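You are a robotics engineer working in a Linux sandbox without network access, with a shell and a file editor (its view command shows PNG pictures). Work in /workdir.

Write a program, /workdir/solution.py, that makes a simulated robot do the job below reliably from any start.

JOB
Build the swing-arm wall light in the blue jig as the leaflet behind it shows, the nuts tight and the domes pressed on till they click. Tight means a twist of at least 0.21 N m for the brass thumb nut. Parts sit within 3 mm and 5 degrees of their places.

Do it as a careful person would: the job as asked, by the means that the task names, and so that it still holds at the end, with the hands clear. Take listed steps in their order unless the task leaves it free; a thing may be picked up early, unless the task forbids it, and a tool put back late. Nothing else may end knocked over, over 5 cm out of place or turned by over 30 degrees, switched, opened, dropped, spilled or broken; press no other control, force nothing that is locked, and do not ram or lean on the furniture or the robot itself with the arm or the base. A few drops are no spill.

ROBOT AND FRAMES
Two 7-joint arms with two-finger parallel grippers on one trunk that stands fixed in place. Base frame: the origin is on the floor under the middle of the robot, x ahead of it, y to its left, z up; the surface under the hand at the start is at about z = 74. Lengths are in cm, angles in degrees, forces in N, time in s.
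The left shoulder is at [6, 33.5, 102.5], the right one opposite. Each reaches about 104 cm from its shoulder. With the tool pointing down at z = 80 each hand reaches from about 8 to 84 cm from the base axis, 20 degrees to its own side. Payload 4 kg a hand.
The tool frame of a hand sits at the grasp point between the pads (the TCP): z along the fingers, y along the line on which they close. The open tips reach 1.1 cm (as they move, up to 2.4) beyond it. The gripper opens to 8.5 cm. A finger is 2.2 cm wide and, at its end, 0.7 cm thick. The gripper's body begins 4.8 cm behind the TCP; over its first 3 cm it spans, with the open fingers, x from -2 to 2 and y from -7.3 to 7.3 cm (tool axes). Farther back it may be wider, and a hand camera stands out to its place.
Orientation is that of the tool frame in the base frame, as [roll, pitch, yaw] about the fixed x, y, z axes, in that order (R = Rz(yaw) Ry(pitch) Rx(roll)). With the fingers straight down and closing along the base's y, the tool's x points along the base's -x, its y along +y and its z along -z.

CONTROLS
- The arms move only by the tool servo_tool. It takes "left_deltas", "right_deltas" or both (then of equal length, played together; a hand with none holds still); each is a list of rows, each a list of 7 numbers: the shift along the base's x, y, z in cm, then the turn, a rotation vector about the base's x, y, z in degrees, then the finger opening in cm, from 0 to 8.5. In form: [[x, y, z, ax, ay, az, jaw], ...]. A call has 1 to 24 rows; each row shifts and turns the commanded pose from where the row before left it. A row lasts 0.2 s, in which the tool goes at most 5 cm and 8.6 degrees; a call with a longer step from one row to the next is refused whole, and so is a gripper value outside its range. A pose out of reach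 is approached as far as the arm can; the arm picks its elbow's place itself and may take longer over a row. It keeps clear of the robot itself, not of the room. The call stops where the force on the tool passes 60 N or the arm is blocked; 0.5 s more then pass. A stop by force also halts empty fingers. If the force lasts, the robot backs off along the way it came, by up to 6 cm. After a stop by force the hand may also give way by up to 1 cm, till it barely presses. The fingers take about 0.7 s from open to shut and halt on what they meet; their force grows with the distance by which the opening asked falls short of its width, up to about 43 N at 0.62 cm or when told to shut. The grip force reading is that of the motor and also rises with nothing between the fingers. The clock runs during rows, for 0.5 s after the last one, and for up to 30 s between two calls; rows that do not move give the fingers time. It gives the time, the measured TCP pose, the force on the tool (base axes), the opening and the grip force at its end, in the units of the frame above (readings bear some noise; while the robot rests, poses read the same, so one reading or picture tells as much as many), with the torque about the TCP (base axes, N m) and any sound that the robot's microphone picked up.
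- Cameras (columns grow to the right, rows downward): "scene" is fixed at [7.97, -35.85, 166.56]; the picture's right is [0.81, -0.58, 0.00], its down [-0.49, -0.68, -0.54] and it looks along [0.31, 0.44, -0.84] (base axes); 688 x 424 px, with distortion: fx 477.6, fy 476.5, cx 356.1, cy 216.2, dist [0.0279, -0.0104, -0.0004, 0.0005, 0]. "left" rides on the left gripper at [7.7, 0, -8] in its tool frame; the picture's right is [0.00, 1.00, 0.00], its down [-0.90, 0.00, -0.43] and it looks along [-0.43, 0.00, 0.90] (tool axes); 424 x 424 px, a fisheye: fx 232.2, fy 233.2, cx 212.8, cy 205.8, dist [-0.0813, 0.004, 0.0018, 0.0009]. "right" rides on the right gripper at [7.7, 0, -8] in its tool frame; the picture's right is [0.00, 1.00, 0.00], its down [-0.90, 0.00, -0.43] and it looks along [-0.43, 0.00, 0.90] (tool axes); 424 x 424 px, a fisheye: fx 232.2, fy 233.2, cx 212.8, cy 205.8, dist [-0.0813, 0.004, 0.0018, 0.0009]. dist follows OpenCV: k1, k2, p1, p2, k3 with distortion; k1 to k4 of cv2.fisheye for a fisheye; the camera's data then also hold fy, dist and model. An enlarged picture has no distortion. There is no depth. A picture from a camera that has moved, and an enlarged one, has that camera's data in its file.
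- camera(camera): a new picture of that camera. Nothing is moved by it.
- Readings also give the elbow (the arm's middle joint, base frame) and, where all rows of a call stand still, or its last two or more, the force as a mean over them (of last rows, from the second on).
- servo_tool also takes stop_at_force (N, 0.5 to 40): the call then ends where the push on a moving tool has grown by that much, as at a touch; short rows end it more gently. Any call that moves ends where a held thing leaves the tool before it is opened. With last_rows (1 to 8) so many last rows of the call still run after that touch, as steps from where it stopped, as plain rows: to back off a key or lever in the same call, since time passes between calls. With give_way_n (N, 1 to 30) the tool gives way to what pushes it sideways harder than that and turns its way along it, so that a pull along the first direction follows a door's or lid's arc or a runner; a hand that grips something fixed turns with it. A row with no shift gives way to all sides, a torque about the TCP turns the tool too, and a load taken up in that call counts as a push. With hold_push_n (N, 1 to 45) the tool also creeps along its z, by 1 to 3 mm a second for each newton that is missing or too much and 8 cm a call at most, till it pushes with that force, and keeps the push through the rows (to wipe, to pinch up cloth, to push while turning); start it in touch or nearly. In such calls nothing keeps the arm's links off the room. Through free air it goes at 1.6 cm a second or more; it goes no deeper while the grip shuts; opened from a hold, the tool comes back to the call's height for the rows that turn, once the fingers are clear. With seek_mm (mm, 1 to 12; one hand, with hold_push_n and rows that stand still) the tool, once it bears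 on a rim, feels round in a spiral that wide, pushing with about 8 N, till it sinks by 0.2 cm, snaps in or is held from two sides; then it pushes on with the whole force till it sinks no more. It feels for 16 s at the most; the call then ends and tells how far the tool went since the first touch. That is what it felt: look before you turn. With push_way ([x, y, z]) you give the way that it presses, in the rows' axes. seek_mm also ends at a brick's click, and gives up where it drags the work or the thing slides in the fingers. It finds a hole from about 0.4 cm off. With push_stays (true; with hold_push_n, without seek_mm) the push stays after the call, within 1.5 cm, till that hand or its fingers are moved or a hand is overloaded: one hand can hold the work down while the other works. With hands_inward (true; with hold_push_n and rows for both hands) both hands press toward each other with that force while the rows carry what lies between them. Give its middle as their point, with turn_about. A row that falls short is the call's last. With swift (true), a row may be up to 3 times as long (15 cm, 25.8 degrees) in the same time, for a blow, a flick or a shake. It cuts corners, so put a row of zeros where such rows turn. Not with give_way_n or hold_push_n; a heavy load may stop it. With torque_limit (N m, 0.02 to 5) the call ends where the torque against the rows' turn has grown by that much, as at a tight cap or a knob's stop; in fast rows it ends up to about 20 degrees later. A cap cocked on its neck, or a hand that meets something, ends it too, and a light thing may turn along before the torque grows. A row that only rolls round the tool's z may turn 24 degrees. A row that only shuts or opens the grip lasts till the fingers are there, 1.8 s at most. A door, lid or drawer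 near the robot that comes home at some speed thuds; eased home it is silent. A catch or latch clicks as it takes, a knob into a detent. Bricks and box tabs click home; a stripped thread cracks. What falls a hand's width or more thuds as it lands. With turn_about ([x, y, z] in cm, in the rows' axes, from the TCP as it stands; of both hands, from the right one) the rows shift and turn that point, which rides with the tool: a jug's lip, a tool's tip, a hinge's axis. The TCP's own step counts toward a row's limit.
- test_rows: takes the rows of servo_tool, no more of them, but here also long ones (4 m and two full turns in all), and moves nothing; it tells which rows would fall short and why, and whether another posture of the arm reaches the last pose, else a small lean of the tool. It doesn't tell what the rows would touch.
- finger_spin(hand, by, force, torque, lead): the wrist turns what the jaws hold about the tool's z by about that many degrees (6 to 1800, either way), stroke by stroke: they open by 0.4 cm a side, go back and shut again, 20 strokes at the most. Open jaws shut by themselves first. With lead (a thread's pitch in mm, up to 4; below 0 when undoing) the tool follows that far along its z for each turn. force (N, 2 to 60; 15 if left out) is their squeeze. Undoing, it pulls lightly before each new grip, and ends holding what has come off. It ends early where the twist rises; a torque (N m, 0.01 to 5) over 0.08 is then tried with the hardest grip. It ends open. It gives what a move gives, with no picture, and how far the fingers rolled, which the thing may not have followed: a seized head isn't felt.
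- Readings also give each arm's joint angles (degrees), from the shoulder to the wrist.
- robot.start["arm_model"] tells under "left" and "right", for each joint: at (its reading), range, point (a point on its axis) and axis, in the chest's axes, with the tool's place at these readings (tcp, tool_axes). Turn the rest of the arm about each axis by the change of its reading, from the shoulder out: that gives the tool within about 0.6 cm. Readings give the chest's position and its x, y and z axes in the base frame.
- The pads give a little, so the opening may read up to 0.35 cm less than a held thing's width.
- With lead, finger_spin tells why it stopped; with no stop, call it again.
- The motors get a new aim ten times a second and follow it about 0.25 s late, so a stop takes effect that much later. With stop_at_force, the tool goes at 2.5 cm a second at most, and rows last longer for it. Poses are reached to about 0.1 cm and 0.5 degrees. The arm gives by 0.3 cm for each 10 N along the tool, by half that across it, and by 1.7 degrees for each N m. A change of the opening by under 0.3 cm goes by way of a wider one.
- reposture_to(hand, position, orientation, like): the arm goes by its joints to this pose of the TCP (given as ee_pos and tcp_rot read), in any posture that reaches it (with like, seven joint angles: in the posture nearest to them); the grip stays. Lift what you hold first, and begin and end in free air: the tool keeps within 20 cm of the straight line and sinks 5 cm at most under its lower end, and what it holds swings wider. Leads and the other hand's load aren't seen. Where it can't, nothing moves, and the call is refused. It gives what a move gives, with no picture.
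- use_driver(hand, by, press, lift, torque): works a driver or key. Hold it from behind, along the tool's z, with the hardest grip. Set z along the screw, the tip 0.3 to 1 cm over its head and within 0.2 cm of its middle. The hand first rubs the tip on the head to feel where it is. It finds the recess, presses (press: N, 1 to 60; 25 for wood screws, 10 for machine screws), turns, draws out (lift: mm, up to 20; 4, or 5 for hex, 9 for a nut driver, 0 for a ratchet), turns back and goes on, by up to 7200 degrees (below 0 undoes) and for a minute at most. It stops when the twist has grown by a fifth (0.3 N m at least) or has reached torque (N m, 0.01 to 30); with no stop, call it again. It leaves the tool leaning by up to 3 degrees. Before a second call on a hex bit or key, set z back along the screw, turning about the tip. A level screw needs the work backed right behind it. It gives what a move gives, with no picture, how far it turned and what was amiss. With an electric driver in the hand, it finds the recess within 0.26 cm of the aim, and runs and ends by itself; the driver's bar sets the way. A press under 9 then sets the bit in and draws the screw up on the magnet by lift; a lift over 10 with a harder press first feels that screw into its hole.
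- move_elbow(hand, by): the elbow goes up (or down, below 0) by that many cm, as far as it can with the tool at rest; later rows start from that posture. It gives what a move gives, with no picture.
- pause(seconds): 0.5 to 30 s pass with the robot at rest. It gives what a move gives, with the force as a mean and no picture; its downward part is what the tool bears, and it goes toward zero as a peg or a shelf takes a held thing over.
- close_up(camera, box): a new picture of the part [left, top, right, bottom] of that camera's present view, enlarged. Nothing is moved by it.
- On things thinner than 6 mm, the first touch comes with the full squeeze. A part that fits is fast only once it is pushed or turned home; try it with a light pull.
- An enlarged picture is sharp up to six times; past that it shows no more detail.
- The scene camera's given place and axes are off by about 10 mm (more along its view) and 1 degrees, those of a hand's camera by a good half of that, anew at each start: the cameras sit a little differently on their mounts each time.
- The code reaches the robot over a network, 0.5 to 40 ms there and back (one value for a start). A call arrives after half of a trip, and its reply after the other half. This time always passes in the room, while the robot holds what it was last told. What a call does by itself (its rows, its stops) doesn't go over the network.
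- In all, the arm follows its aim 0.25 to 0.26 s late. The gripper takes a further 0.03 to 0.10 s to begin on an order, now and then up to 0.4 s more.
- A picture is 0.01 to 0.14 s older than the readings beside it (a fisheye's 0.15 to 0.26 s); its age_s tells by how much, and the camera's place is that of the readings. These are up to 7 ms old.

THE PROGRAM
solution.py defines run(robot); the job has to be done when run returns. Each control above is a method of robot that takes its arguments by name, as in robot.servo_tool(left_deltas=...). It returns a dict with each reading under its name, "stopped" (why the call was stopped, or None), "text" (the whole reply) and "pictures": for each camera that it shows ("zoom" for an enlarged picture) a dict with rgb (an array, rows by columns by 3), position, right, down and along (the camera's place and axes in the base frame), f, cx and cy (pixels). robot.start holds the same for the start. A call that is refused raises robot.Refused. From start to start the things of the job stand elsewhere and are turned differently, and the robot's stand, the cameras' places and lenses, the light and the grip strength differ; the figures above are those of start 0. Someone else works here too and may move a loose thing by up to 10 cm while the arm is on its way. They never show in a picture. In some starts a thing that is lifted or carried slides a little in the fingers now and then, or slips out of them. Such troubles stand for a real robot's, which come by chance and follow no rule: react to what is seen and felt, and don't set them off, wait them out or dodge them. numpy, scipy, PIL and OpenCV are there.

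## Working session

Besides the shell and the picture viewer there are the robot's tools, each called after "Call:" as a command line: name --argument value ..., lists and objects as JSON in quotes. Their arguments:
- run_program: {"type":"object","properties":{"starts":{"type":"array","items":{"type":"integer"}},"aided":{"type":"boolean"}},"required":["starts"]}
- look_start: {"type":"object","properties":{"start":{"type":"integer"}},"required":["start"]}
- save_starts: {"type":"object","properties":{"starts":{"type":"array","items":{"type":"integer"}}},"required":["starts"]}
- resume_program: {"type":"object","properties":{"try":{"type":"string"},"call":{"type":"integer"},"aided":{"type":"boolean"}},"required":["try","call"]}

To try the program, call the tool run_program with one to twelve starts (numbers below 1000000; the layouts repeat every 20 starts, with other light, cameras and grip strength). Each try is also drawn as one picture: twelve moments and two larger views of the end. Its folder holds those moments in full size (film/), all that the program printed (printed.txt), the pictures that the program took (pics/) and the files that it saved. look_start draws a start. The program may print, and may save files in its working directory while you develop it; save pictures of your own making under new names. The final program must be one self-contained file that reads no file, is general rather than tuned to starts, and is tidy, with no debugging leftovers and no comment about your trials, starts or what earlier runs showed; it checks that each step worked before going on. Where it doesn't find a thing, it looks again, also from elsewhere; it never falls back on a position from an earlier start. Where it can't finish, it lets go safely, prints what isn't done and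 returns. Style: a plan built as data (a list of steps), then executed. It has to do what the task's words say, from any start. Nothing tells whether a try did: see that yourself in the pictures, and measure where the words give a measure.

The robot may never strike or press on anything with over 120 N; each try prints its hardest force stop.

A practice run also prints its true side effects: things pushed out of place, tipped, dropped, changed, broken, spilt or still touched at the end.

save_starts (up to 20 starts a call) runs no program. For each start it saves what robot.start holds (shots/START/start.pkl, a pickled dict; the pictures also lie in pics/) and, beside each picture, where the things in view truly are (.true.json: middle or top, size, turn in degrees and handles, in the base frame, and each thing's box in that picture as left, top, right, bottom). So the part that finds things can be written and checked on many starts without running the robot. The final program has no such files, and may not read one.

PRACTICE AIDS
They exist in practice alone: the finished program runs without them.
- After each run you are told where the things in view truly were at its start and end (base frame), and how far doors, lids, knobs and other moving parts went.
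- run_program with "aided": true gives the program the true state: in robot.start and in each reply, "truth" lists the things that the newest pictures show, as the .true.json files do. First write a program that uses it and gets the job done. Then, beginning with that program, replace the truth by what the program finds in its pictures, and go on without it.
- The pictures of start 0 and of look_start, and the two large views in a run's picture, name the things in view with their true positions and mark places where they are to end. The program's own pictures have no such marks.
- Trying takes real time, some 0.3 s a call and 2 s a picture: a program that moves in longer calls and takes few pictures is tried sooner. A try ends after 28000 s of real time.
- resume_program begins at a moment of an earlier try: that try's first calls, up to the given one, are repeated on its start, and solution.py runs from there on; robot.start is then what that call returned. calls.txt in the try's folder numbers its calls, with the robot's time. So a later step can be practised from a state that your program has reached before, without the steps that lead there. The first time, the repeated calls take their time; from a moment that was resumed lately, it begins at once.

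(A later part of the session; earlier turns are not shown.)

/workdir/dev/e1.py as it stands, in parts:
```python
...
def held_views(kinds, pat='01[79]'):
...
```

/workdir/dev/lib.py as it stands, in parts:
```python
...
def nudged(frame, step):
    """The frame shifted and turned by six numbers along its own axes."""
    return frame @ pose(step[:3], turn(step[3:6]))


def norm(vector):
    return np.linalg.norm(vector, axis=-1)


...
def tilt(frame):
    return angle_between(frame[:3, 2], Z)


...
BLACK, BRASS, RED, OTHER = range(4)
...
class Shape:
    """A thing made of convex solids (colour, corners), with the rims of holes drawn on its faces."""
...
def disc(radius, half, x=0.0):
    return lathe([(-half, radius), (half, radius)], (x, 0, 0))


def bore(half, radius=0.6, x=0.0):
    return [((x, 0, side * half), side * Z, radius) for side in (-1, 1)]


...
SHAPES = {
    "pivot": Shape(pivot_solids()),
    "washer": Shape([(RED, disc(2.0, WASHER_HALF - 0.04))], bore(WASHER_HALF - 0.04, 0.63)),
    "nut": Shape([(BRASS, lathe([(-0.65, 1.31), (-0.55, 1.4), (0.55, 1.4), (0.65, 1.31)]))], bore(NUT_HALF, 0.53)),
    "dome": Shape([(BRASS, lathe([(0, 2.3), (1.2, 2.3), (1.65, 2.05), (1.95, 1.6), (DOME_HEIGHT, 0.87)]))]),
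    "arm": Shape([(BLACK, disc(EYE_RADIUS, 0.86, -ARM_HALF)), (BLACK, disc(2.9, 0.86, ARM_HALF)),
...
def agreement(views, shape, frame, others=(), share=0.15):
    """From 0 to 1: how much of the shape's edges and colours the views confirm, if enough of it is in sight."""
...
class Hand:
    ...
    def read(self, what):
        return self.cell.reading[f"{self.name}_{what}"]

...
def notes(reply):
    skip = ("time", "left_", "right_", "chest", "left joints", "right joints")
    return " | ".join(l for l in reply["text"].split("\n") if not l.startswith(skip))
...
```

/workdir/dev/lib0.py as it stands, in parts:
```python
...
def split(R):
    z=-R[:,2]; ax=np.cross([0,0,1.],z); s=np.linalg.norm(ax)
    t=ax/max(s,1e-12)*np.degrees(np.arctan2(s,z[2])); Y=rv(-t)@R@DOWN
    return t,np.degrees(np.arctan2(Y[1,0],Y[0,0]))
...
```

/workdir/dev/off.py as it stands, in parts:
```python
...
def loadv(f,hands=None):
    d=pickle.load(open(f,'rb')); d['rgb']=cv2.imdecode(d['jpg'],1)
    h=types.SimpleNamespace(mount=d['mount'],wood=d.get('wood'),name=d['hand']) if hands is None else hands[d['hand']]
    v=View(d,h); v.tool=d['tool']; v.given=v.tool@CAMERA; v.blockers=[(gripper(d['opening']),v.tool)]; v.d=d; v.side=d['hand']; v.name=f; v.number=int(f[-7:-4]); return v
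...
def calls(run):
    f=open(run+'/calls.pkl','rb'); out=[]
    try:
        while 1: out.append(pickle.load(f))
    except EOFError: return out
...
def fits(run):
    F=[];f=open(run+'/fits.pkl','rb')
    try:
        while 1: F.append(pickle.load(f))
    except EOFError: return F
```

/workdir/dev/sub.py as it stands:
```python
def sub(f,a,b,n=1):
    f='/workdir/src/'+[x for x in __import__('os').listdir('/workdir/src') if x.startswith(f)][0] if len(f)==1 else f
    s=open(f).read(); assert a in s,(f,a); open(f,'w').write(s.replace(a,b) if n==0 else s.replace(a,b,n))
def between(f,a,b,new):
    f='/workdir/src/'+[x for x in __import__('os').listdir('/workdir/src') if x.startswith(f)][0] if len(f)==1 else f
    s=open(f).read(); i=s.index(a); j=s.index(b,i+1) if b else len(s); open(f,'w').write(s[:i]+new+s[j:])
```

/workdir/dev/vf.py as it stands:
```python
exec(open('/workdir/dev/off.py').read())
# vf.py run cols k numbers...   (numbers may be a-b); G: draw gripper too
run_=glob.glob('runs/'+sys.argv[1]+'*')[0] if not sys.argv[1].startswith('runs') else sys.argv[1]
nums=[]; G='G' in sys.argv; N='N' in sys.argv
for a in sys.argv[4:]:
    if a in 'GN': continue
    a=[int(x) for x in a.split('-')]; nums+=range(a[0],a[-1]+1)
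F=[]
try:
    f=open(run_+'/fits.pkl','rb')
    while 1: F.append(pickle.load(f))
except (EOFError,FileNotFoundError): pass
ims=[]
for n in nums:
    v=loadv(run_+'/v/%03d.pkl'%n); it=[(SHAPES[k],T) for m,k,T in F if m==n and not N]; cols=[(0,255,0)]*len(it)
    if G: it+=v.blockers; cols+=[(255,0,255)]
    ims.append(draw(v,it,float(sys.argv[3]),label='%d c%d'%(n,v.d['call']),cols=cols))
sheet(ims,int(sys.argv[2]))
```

```bash
cd /workdir && grep -h " spin " runs/019*/log.txt | sed -E 's/^.*\] +//; s/[0-9]+ degrees/N degrees/' | sed -E 's/[0-9]+\.[0-9]+/X/g' | sort | uniq -c | sort -rn | head; echo; grep -h -E "lowered nut" runs/019_start{5,8,9,13,14,15,18,19,20,21}/log.txt | awk '{printf "%s ", $6}'; echo;  grep -h -E "lowered dome" runs/019*/log.txt | awk '{printf "%s ", $6}'; echo; grep -E " spin |stroke " runs/019_start19/log.txt | grep -B3 -A6 -m1 "too hard" | cut -c1-260; grep -B3 -A3 "274 431" runs/019_start21/log.txt | cut -c1-150
```

```text
    114 fingers rolled: X | strokes: 3
     26 fingers rolled: X | strokes: 2 | stopped: the twist at the wrist rose to the torque asked for
     10 fingers rolled: X | strokes: 4
      7 fingers rolled: X | strokes: 5
      6 fingers rolled: X | strokes: 4 | stopped: the twist at the wrist rose to the torque asked for
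      4 fingers rolled: X | strokes: 5 | stopped: the twist at the wrist rose to the torque asked for
      3 fingers rolled: X | strokes: 4 | stopped: it turns too hard, or the strokes slip, at about X N m
      1 fingers rolled: X | strokes: 6 | stopped: the twist at the wrist rose to the torque asked for
      1 fingers rolled: X | strokes: 6
      1 fingers rolled: X | strokes: 5 | stopped: it turns too hard, or the strokes slip, at about X N m

0.916 0.924 0.939 0.864 0.935 0.921 0.971 0.905 0.929 0.906 0.921 0.930 0.921 0.898 0.926 0.938 0.926 0.923 0.926 0.908 1.310 0.906 1.158 0.025 0.928 0.948 0.963 0.898 0.958 0.955 
-0.067 -0.066 -0.119 -0.061 -0.068 0.045 -0.032 -0.037 -0.057 -0.011 -0.045 -0.036 -0.001 0.019 -0.049 -0.019 0.042 -0.089 -0.011 0.059 1.383 -0.056 -0.019 0.890 -0.094 -0.035 -0.020 0.841 -0.032 -0.036 
[734 1342s]    stroke 0.037 [-0.01 -0.01 -0.  ] 2.770 3.900 [0.02, 0.0, 0.0] [-4.7, 32.9, -29.3, 107.1, 22.4, 45.8, 26.1]
[737 1382s]    spin [ 0.05 -0.06 -0.01] fingers rolled: 360.0 | strokes: 5
[742 1391s]    stroke -0.047 [ 0.01 -0.02  0.04] 2.750 3.100 [-0.01, 0.02, -0.01] [28.2, 29.6, 18.3, 108.6, -13.1, 43.5, -54.8]
[745 1434s]    spin [ 0.01 -0.06  0.11] fingers rolled: 281.0 | strokes: 5 | stopped: it turns too hard, or the strokes slip, at about 0.28 N m
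[749 1444s]    stroke -0.083 [-0.08  0.01 -0.01] 2.830 5.700 [-0.05, 0.01, 0.02] [2.0, 30.8, -18.6, 107.5, 13.3, 43.8, -6.6]
[752 1489s]    spin [ 0.03 -0.04  0.1 ] fingers rolled: 360.0 | strokes: 6
[757 1499s]    stroke -0.150 [-0.04 -0.08 -0.02] 2.770 3.000 [0.03, 0.07, 0.01] [18.8, 29.3, 4.9, 107.9, -3.6, 43.2, -42.5]
[760 1532s]    spin [ 0.04 -0.03  0.04] fingers rolled: 280.0 | strokes: 4 | stopped: it turns too hard, or the strokes slip, at about 0.28 N m
[764 1538s]    stroke -0.195 [-0.01  0.05 -0.13] 2.750 4.500 [0.04, -0.01, 0.02] [55.4, 42.2, 62.8, 109.6, -45.1, 57.4, -87.6]
[767 1572s]    spin [ 0.05 -0.06 -0.09] fingers rolled: 287.0 | strokes: 4 | stopped: the twist at the wrist rose to the torque asked for
[272 418s]    settled 2 [ 0.07 -0.01  0.  ] [ 0.    0.04 -0.1 ]
[273 420s]    short: left [ 0.15 -0.04 -4.34] [-0.45  0.18 -0.18] [4.7, 37.4, -35.5, 99.8, 26.5, 51.3, 12.6] stopped in row 8 (left hand): the force o
[273 420s]    lowered arm left 4.761 [ 0.09 -0.06] [0.4, -1.4, 0.0]
[274 431s]    sought [ 0.22 -0.   -0.01] [-0.9, 1.0, 1.4] the left tool went since the first touch: [0.11, 0.1, -4.67] | stopped in row 2 (left hand):
[278 435s]    confirm 63 arm ('left', 'middle') [ 0.07 -0.03  0.09] [-0.   -0.02  0.49] 0.584 0.450
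[278 435s]    pivot 63 [-0.04  0.03] 0.198 True 0.136
[278 435s]    pivot 63 [0.08 0.01] 0.279 True 0.860
```

```bash
cd /workdir && for s in 15 19 9; do grep -E " spin |stroke |lowered nut|confirm.*nut" runs/019_start$s/log.txt | head -11 | cut -c1-230; echo; done; cat runs/019_start19/printed.txt | tail -32 | cut -c1-250 | head -40
```

```text
[373 515s]    lowered nut left 0.938 [ 0.05 -0.06] [0.2, -0.8, 0.5]
[377 518s]    confirm 75 nut ('right',) [-0.02 -0.07  0.82] [ 0.11  0.   -0.  ] 0.958 0.450
[382 529s]    stroke 0.820 [0.03 0.06 0.8 ] 2.760 4.700 [-0.01, 0.04, 0.01] [55.2, 55.5, 78.2, 99.9, -56.7, 74.4, -105.7]
[387 540s]    stroke 0.691 [-0.08  0.07  0.67] 2.750 6.300 [0.04, 0.0, 0.03] [54.5, 53.3, 75.1, 100.3, -54.6, 71.6, -107.0]
[392 552s]    stroke 0.562 [0.04 0.05 0.5 ] 2.790 7.400 [-0.06, 0.02, -0.01] [53.4, 51.4, 71.7, 100.2, -52.5, 69.0, -108.7]
[397 564s]    stroke 0.433 [-0.04  0.1   0.37] 2.740 6.400 [-0.04, -0.02, 0.0] [54.7, 54.5, 76.0, 100.3, -55.8, 72.4, -106.3]
[402 577s]    stroke 0.304 [ 0.03 -0.04  0.29] 2.760 4.600 [-0.01, 0.01, 0.05] [53.1, 51.6, 71.3, 100.0, -52.3, 69.1, -109.1]
[407 589s]    stroke 0.175 [0.01 0.04 0.07] 2.780 5.600 [-0.03, 0.04, -0.01] [53.4, 52.5, 72.5, 100.4, -53.8, 69.7, -107.9]
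[412 601s]    stroke 0.045 [ 0.01  0.04 -0.04] 2.760 5.800 [-0.02, 0.08, 0.0] [53.3, 52.5, 72.2, 100.4, -53.9, 69.5, -107.9]
[417 610s]    stroke -0.084 [ 0.05 -0.08 -0.1 ] 2.820 6.300 [-0.04, -0.01, -0.04] [2.5, 35.2, -14.9, 98.0, 11.0, 48.3, 68.0]
[420 626s]    spin [ 0.05 -0.04 -0.12] fingers rolled: 32.0 | strokes: 2 | stopped: the twist at the wrist rose to the torque asked for

[541 786s]    lowered nut left 0.906 [ 0.05 -0.01] [0.2, -0.4, 1.0]
[545 789s]    confirm 115 nut ('right',) [-0.04 -0.04  0.69] [0.02 0.02 0.03] 0.931 0.450
[550 799s]    stroke 0.694 [-0.06 -0.01  0.72] 2.750 3.900 [0.0, 0.0, 0.03] [70.1, 54.4, 78.2, 102.6, -56.0, 73.0, -104.6]
[555 811s]    stroke 0.565 [-0.04 -0.    0.57] 2.750 3.700 [-0.01, 0.0, 0.01] [69.8, 53.3, 76.6, 103.1, -55.4, 71.2, -105.2]
[560 823s]    stroke 0.436 [ 0.   -0.02  0.43] 2.770 3.700 [-0.06, 0.08, -0.01] [69.5, 53.4, 76.2, 102.6, -55.1, 71.4, -105.5]
[565 835s]    stroke 0.307 [-0.01 -0.06  0.32] 2.740 4.800 [0.02, 0.04, 0.0] [69.0, 52.2, 74.4, 102.9, -54.0, 69.7, -106.2]
[570 847s]    stroke 0.178 [-0.05 -0.04  0.2 ] 2.770 4.300 [-0.05, -0.01, 0.02] [69.8, 54.3, 77.2, 103.2, -56.3, 71.8, -104.5]
[575 859s]    stroke 0.048 [-0.09 -0.    0.03] 2.760 4.200 [-0.04, 0.0, -0.01] [68.6, 51.2, 72.3, 103.1, -52.9, 67.8, -107.2]
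[580 871s]    stroke -0.081 [ 0.01 -0.    0.04] 2.770 3.600 [-0.02, -0.03, -0.01] [68.9, 52.2, 73.7, 102.9, -53.8, 69.0, -106.7]
[583 904s]    spin [ 0.01 -0.09 -0.07] fingers rolled: 233.0 | strokes: 4 | stopped: the twist at the wrist rose to the torque asked for
[586 906s]    confirm 116 nut ('right',) [ 0.02 -0.05 -0.01] [0.1  0.14 0.01] 0.875 0.450

[338 444s]    lowered nut left 0.971 [-0.02 -0.01] [0.2, 0.5, 0.0]
[342 447s]    confirm 62 nut ('right',) [ 0.   -0.    1.04] [ 0.   -0.    0.04] 0.914 0.450
[347 457s]    stroke 1.036 [ 0.04 -0.01  0.95] 2.770 9.500 [-0.01, 0.04, 0.0] [67.8, 55.7, 90.8, 117.8, -58.4, 75.2, -93.0]
[352 469s]    stroke 0.907 [-0.1  -0.17  0.7 ] 2.780 9.800 [0.02, -0.03, 0.02] [67.5, 53.1, 87.8, 118.3, -56.9, 71.6, -94.4]
[357 482s]    stroke 0.777 [ 0.06 -0.07  0.66] 2.710 9.100 [0.01, -0.05, -0.03] [67.7, 56.9, 91.5, 118.3, -59.5, 75.8, -91.7]
[362 493s]    stroke 0.648 [-0.03 -0.01  0.55] 2.780 10.200 [0.08, -0.04, 0.03] [67.3, 52.9, 87.2, 118.3, -57.1, 71.2, -94.3]
[367 505s]    stroke 0.519 [-0.1  -0.07  0.39] 2.750 8.300 [0.01, -0.05, 0.0] [67.8, 56.4, 90.8, 118.8, -59.6, 74.7, -91.6]
[372 518s]    stroke 0.390 [-0.   -0.05  0.3 ] 2.810 9.600 [0.05, -0.06, 0.02] [67.6, 56.4, 90.4, 118.6, -59.6, 74.7, -91.7]
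[377 530s]    stroke 0.261 [0.02 0.01 0.13] 2.770 9.500 [0.12, -0.04, 0.0] [66.5, 49.9, 83.1, 118.6, -55.6, 67.0, -96.2]
[382 540s]    stroke 0.132 [-0.03 -0.05 -0.05] 2.770 9.600 [-0.04, -0.01, 0.01] [-8.3, 28.7, -32.8, 116.1, 22.8, 41.5, 52.1]
[385 554s]    spin [-0.07 -0.1  -0.06] fingers rolled: 11.0 | strokes: 2 | stopped: the twist at the wrist rose to the torque asked for

put on the pivot (middle): the pivot has slipped out of the fingers
put on the arm (left and middle): the arm has slipped out of the fingers
tighten the nut (left): the nut does not come tight
put on the nut (middle): the nut has slipped out of the fingers
put on the nut (middle): the nut is not where it was
put on the nut (middle): the nut is not where it was
put on the nut (middle): the nut is not where it was
put on the nut (middle): the nut has slipped out of the fingers
tighten the nut (middle): the nut does not come tight
tighten the nut (middle): the nut does not come tight
tighten the nut (middle): the nut does not come tight
tighten the nut (middle): the nut does not come tight
tighten the nut (middle): the nut does not come tight
tighten the nut (middle): the nut does not come tight
tighten the nut (middle): the nut does not come tight
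not done: tighten the nut (middle)
not done: put on the dome (right)
not done: press the dome (right)
not done: put on the dome (left)
not done: press the dome (left)
not done: put on the dome (middle)
not done: press the dome (middle)
real time 9997 s, cpu 421 s, 273 views
```

```bash
cd /workdir && cat > /tmp/t.py <<'E'
exec(open('/workdir/dev/off.py').read())
for run,rng in (('runs/019_start19',range(545,770)),('runs/019_start4',range(0,0)),('runs/019_start15',range(410,425))):
  C=calls(run)
  for i in rng:
    n,kw,r=C[i]
    if n=='finger_spin' or 'torque_limit' in kw:
        h=kw.get('hand') or list(kw)[0].split('_')[0]
        t=min([t for t in r['truth'] if 'nut' in t['name']],key=lambda t:norm(np.array(t['centre'])-r[h+'_ee_pos']))
        print(i,n,h,t['centre'],t['yaw'],r[h+'_wrist_torque'][2],r[h+'_grasp_force'],notes(r)[:110])
E
python3 /tmp/t.py; ls runs/019_start19
```

```text
550 servo_tool right [46.4, -12.6, 84.0] -24.0 0.03 3.9 
555 servo_tool right [46.4, -12.6, 83.8] 43.0 0.01 3.7 
560 servo_tool right [46.5, -12.5, 83.7] 112.0 -0.01 3.7 
565 servo_tool right [46.5, -12.6, 83.6] 180.0 0.0 4.8 
570 servo_tool right [46.5, -12.6, 83.5] -112.0 0.02 4.3 
575 servo_tool right [46.4, -12.6, 83.4] -45.0 -0.01 4.2 
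580 servo_tool right [46.5, -12.7, 83.2] 35.0 -0.01 3.6 
583 finger_spin right [46.5, -12.7, 83.1] -106.0 -0.01 0.0 fingers rolled: 233.0 | strokes: 4 | stopped: the twist at the wrist rose to the torque asked for
616 servo_tool left [46.5, 21.8, 83.9] -24.0 0.05 4.6 
621 servo_tool left [46.4, 21.8, 83.8] 43.0 -0.01 3.8 
626 servo_tool left [46.4, 21.8, 83.7] 112.0 0.04 3.9 
631 servo_tool left [46.4, 21.8, 83.6] 178.0 -0.01 4.1 
636 servo_tool left [46.5, 21.8, 83.4] -114.0 0.0 4.1 
641 servo_tool left [46.4, 21.8, 83.3] -46.0 -0.01 4.3 
646 servo_tool left [46.5, 21.8, 83.2] 22.0 -0.04 4.1 
651 servo_tool left [46.5, 21.7, 83.1] -96.0 -0.02 5.3 stopped in row 13 (left hand): the held thing left the tool; the commanded pose is now the measured one
654 finger_spin left [46.5, 21.8, 83.1] -108.0 -0.01 0.0 fingers rolled: 360.0 | strokes: 3
658 servo_tool left [46.5, 21.8, 83.1] -108.0 -0.01 3.7 stopped in row 3 (left hand): the torque grew by the amount asked; the commanded pose is now the measured one
661 finger_spin left [46.5, 21.8, 83.1] -109.0 -0.02 0.0 fingers rolled: 360.0 | strokes: 3
665 servo_tool left [46.5, 21.8, 83.1] -109.0 -0.02 4.0 stopped in row 3 (left hand): the held thing left the tool; the commanded pose is now the measured one
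668 finger_spin left [46.5, 21.8, 83.1] -110.0 -0.02 0.1 fingers rolled: 360.0 | strokes: 3
672 servo_tool left [46.5, 21.8, 83.1] -110.0 -0.01 3.6 stopped in row 7 (left hand): the held thing left the tool; the commanded pose is now the measured one
675 finger_spin left [46.5, 21.8, 83.1] -111.0 0.0 0.1 fingers rolled: 360.0 | strokes: 3
679 servo_tool left [46.5, 21.8, 83.1] -111.0 -0.01 3.4 stopped in row 5 (left hand): the torque grew by the amount asked; the commanded pose is now the measured one
682 finger_spin left [46.5, 21.8, 83.1] -112.0 -0.04 0.0 fingers rolled: 360.0 | strokes: 3
720 servo_tool left [46.5, 21.8, 83.1] -112.0 -0.01 4.7 stopped in row 2 (left hand): the torque grew by the amount asked; the commanded pose is now the measured one
723 finger_spin left [46.5, 21.8, 83.1] -113.0 -0.01 0.1 fingers rolled: 360.0 | strokes: 4
727 servo_tool left [46.5, 21.8, 83.1] -113.0 -0.02 3.4 stopped in row 2 (left hand): the torque grew by the amount asked; the commanded pose is now the measured one
730 finger_spin left [46.5, 21.8, 83.1] -113.0 -0.02 0.1 fingers rolled: 360.0 | strokes: 3
734 servo_tool left [46.5, 21.8, 83.1] -113.0 0.0 3.9 stopped in row 10 (left hand): the held thing left the tool; the commanded pose is now the measured one
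737 finger_spin left [46.5, 21.8, 83.1] -114.0 0.01 0.1 fingers rolled: 360.0 | strokes: 5
742 servo_tool left [46.5, 21.8, 83.1] -114.0 -0.01 3.1 stopped in row 4 (left hand): the held thing left the tool; the commanded pose is now the measured one
745 finger_spin left [46.5, 21.8, 83.1] -115.0 -0.01 0.0 fingers rolled: 281.0 | strokes: 5 | stopped: it turns too hard, or the strokes slip, at about 0.28 N m
749 servo_tool left [46.5, 21.8, 83.1] -115.0 0.02 5.7 stopped in row 8 (left hand): the torque grew by the amount asked; the commanded pose is now the measured one
752 finger_spin left [46.5, 21.8, 83.1] -115.0 -0.01 0.0 fingers rolled: 360.0 | strokes: 6
757 servo_tool left [46.5, 21.8, 83.1] -115.0 0.01 3.0 stopped in row 6 (left hand): the held thing left the tool; the commanded pose is now the measured one
760 finger_spin left [46.5, 21.8, 83.1] -115.0 -0.03 0.1 fingers rolled: 280.0 | strokes: 4 | stopped: it turns too hard, or the strokes slip, at about 0.28 N m
764 servo_tool left [46.5, 21.8, 83.1] -115.0 0.02 4.5 stopped in row 2 (left hand): the torque grew by the amount asked; the commanded pose is now the measured one
767 finger_spin left [46.5, 21.8, 83.1] -116.0 0.0 0.1 fingers rolled: 287.0 | strokes: 4 | stopped: the twist at the wrist rose to the torque asked for
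412 servo_tool right [51.5, -22.6, 83.2] -39.0 0.0 5.8 
417 servo_tool right [51.5, -22.8, 83.1] -95.0 -0.04 6.3 stopped in row 5 (right hand): the torque grew by the amount asked; the commanded pose is now the measured one
420 finger_spin right [51.5, -22.7, 83.1] -108.0 0.02 0.1 fingers rolled: 32.0 | strokes: 2 | stopped: the twist at the wrist rose to the torque asked for
calls.pkl
calls.txt
film.png
fits.pkl
log.txt
printed.txt
solution.py
states.pkl
v
```

```bash
cd /workdir && cat > dev/e3.py <<'E'
exec(open('/workdir/dev/e1.py').read())
EYE=Shape([(BLACK, disc(2.3,0.86))], bore(0.86), spacing=0.2)
def scan(views,T,shape,sharp):
    rolls=np.arange(-14,14.1,1.0)
    sc=np.array([agreement(views,shape,nudged(T,[0,0,0,r,0,0])) for r in rolls])
    w=np.exp((sc-sc.max())*sharp); return (rolls*w).sum()/w.sum(), rolls[sc.argmax()]
for run,n,k,T,t in held_views(['lamp','bracket']):
    if tilt(T)>4 or t['tilt']>10: continue
    F=fits(run); tr=[(m,TT) for m,kk,TT in F if kk==k and n-3<m<n]
    if len(tr)<2: continue
    vs=[loadv(run+'/v/%03d.pkl'%m) for m,_ in tr]; T0=tr[-1][1]
    print(run[5:],k,'true',t['tilt'],'| whole %.1f (%.0f) eye %.1f (%.0f)'%(*scan(vs,T0,SHAPES[k],100),*scan(vs,T0,EYE,30)))
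E
python3 dev/e3.py; grep -B8 -m1 "lowered pivot left 0.548" runs/019_start11/log.txt | cut -c1-150; grep -B3 "not where it was" runs/019_start19/log.txt | cut -c1-150
```

```text
017_start16 lamp true 0 | whole -0.3 (-1) eye -0.2 (-1)
017_start16 bracket true 0 | whole -0.5 (-1) eye -0.1 (-1)
017_start20 lamp true 0 | whole -0.5 (0) eye -0.4 (0)
017_start21 lamp true 1 | whole 1.3 (2) eye 0.7 (1)
017_start5 lamp true 1 | whole 0.6 (1) eye -0.7 (-1)
017_start5 bracket true 2 | whole -0.3 (0) eye 0.0 (1)
017_start6 lamp true 0 | whole 1.6 (3) eye 1.0 (3)
017_start6 bracket true 8 | whole 8.2 (10) eye 7.7 (7)
019_start11 lamp true 1 | whole -0.0 (2) eye 0.3 (0)
019_start11 bracket true 2 | whole 0.1 (0) eye -0.5 (-1)
019_start13 lamp true 2 | whole 1.8 (2) eye 1.6 (1)
019_start13 bracket true 1 | whole -1.1 (-3) eye -0.7 (-3)
019_start14 lamp true 0 | whole -0.7 (-2) eye -0.6 (-1)
019_start14 bracket true 1 | whole -0.4 (2) eye -0.4 (0)
019_start15 lamp true 1 | whole -2.2 (-3) eye -1.2 (-2)
019_start15 bracket true 3 | whole 0.6 (2) eye 0.4 (2)
019_start18 lamp true 1 | whole -2.8 (-3) eye -2.6 (-3)
019_start18 bracket true 2 | whole 0.1 (1) eye -0.3 (2)
019_start19 lamp true 1 | whole 0.7 (1) eye 0.2 (0)
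019_start19 bracket true 0 | whole 0.6 (0) eye 0.6 (1)
019_start20 lamp true 1 | whole -0.2 (1) eye -0.6 (0)
019_start20 bracket true 3 | whole 0.6 (1) eye -0.0 (0)
019_start21 lamp true 0 | whole 0.1 (-1) eye 0.2 (1)
019_start21 bracket true 0 | whole 1.1 (1) eye 0.4 (0)
019_start4 lamp true 5 | whole 3.9 (3) eye 4.3 (4)
019_start4 bracket true 2 | whole -0.8 (-1) eye -0.9 (0)
019_start5 lamp true 1 | whole 0.6 (1) eye -0.5 (-1)
019_start5 bracket true 0 | whole -0.7 (-1) eye -0.5 (0)
019_start8 lamp true 1 | whole 0.3 (1) eye -0.1 (0)
019_start8 bracket true 4 | whole 0.7 (1) eye 0.1 (0)
019_start9 lamp true 1 | whole 0.4 (1) eye 0.0 (-1)
019_start9 bracket true 1 | whole 0.7 (2) eye 0.0 (-1)
[117 174s]    track 27 pivot [26.25 20.26 77.69] 22.320 -34.753 0.560
[120 176s]    track 28 pivot [26.22 20.27 77.76] 22.409 -34.178 0.654
[122 177s]    settled 1 [ 0.04 -0.03 -0.02] [0.3  0.07 0.03]
[124 182s]    gripped pivot 0.940 41.300 [ 0.2  -0.15 -0.06] [ 0.25 -0.01  0.03] [-0.8, -0.2, -1.1]
[125 183s] STEP pivot ('middle',) 2.680
[128 188s]    held 29 pivot moved [0.06 0.01 0.01] [ 0.38  0.21 -0.7 ] 0.682
[130 190s]    settled 0 [-0.01 -0.06 -0.13] [-0.21  0.13  0.28]
[131 192s]    short: right [-0.09 -0.08 -0.93] [-0.11  0.23  0.3 ] [40.4, 39.2, 11.7, 91.8, -1.6, 39.4, -31.8] stopped in row 7 (right hand): the forc
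[131 192s]    lowered pivot left 0.548 [0.11 0.09] [0.6, 0.5, 0.2]
[906 1767s] PICK nut left [ 41.14 -11.44  75.88] 4.405 4.800 (0, 0, 0) 180.000 [ 0. -0.  0.] lean 0
[909 1781s]    track 164 nut [ 41.14 -11.46  75.89] 0.000 -1.117 0.861
[912 1783s]    track 165 nut [ 41.13 -11.45  75.89] 0.000 -1.222 0.193
[912 1783s] TROUBLE put on the nut (middle) the nut is not where it was
--
[952 1839s] PICK nut left [ 41.13 -11.43  75.88] 4.405 4.800 (0, 0, 0) 180.000 [ 0. -0.  0.] lean 0
[955 1844s]    track 177 nut [ 41.16 -11.46  75.88] 0.000 -0.315 0.870
[958 1846s]    track 178 nut [ 41.15 -11.46  75.89] 0.000 -0.192 0.202
[958 1846s] TROUBLE put on the nut (middle) the nut is not where it was
--
[998 1897s] PICK nut left [ 41.12 -11.45  75.88] 4.407 4.800 (0, 0, 0) 180.000 [ 0. -0.  0.] lean 0
[1001 1903s]    track 190 nut [ 41.15 -11.45  75.88] 0.000 -1.198 0.869
[1004 1905s]    track 191 nut [ 41.14 -11.45  75.89] 0.000 -0.898 0.203
[1004 1905s] TROUBLE put on the nut (middle) the nut is not where it was
```

```bash
cd /workdir && python3 dev/vf.py 019_start19 2 0.7 164-165 && cp view/v.png /tmp/a.png && python3 dev/vf.py 019_start11 2 0.7 28-29 && python3 -c "
import cv2,numpy as np
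cv2.imwrite('/workdir/view/v.png',np.hstack([cv2.imread('/tmp/a.png'),cv2.imread('/workdir/view/v.png')]))"
```

```text
(no output)
```

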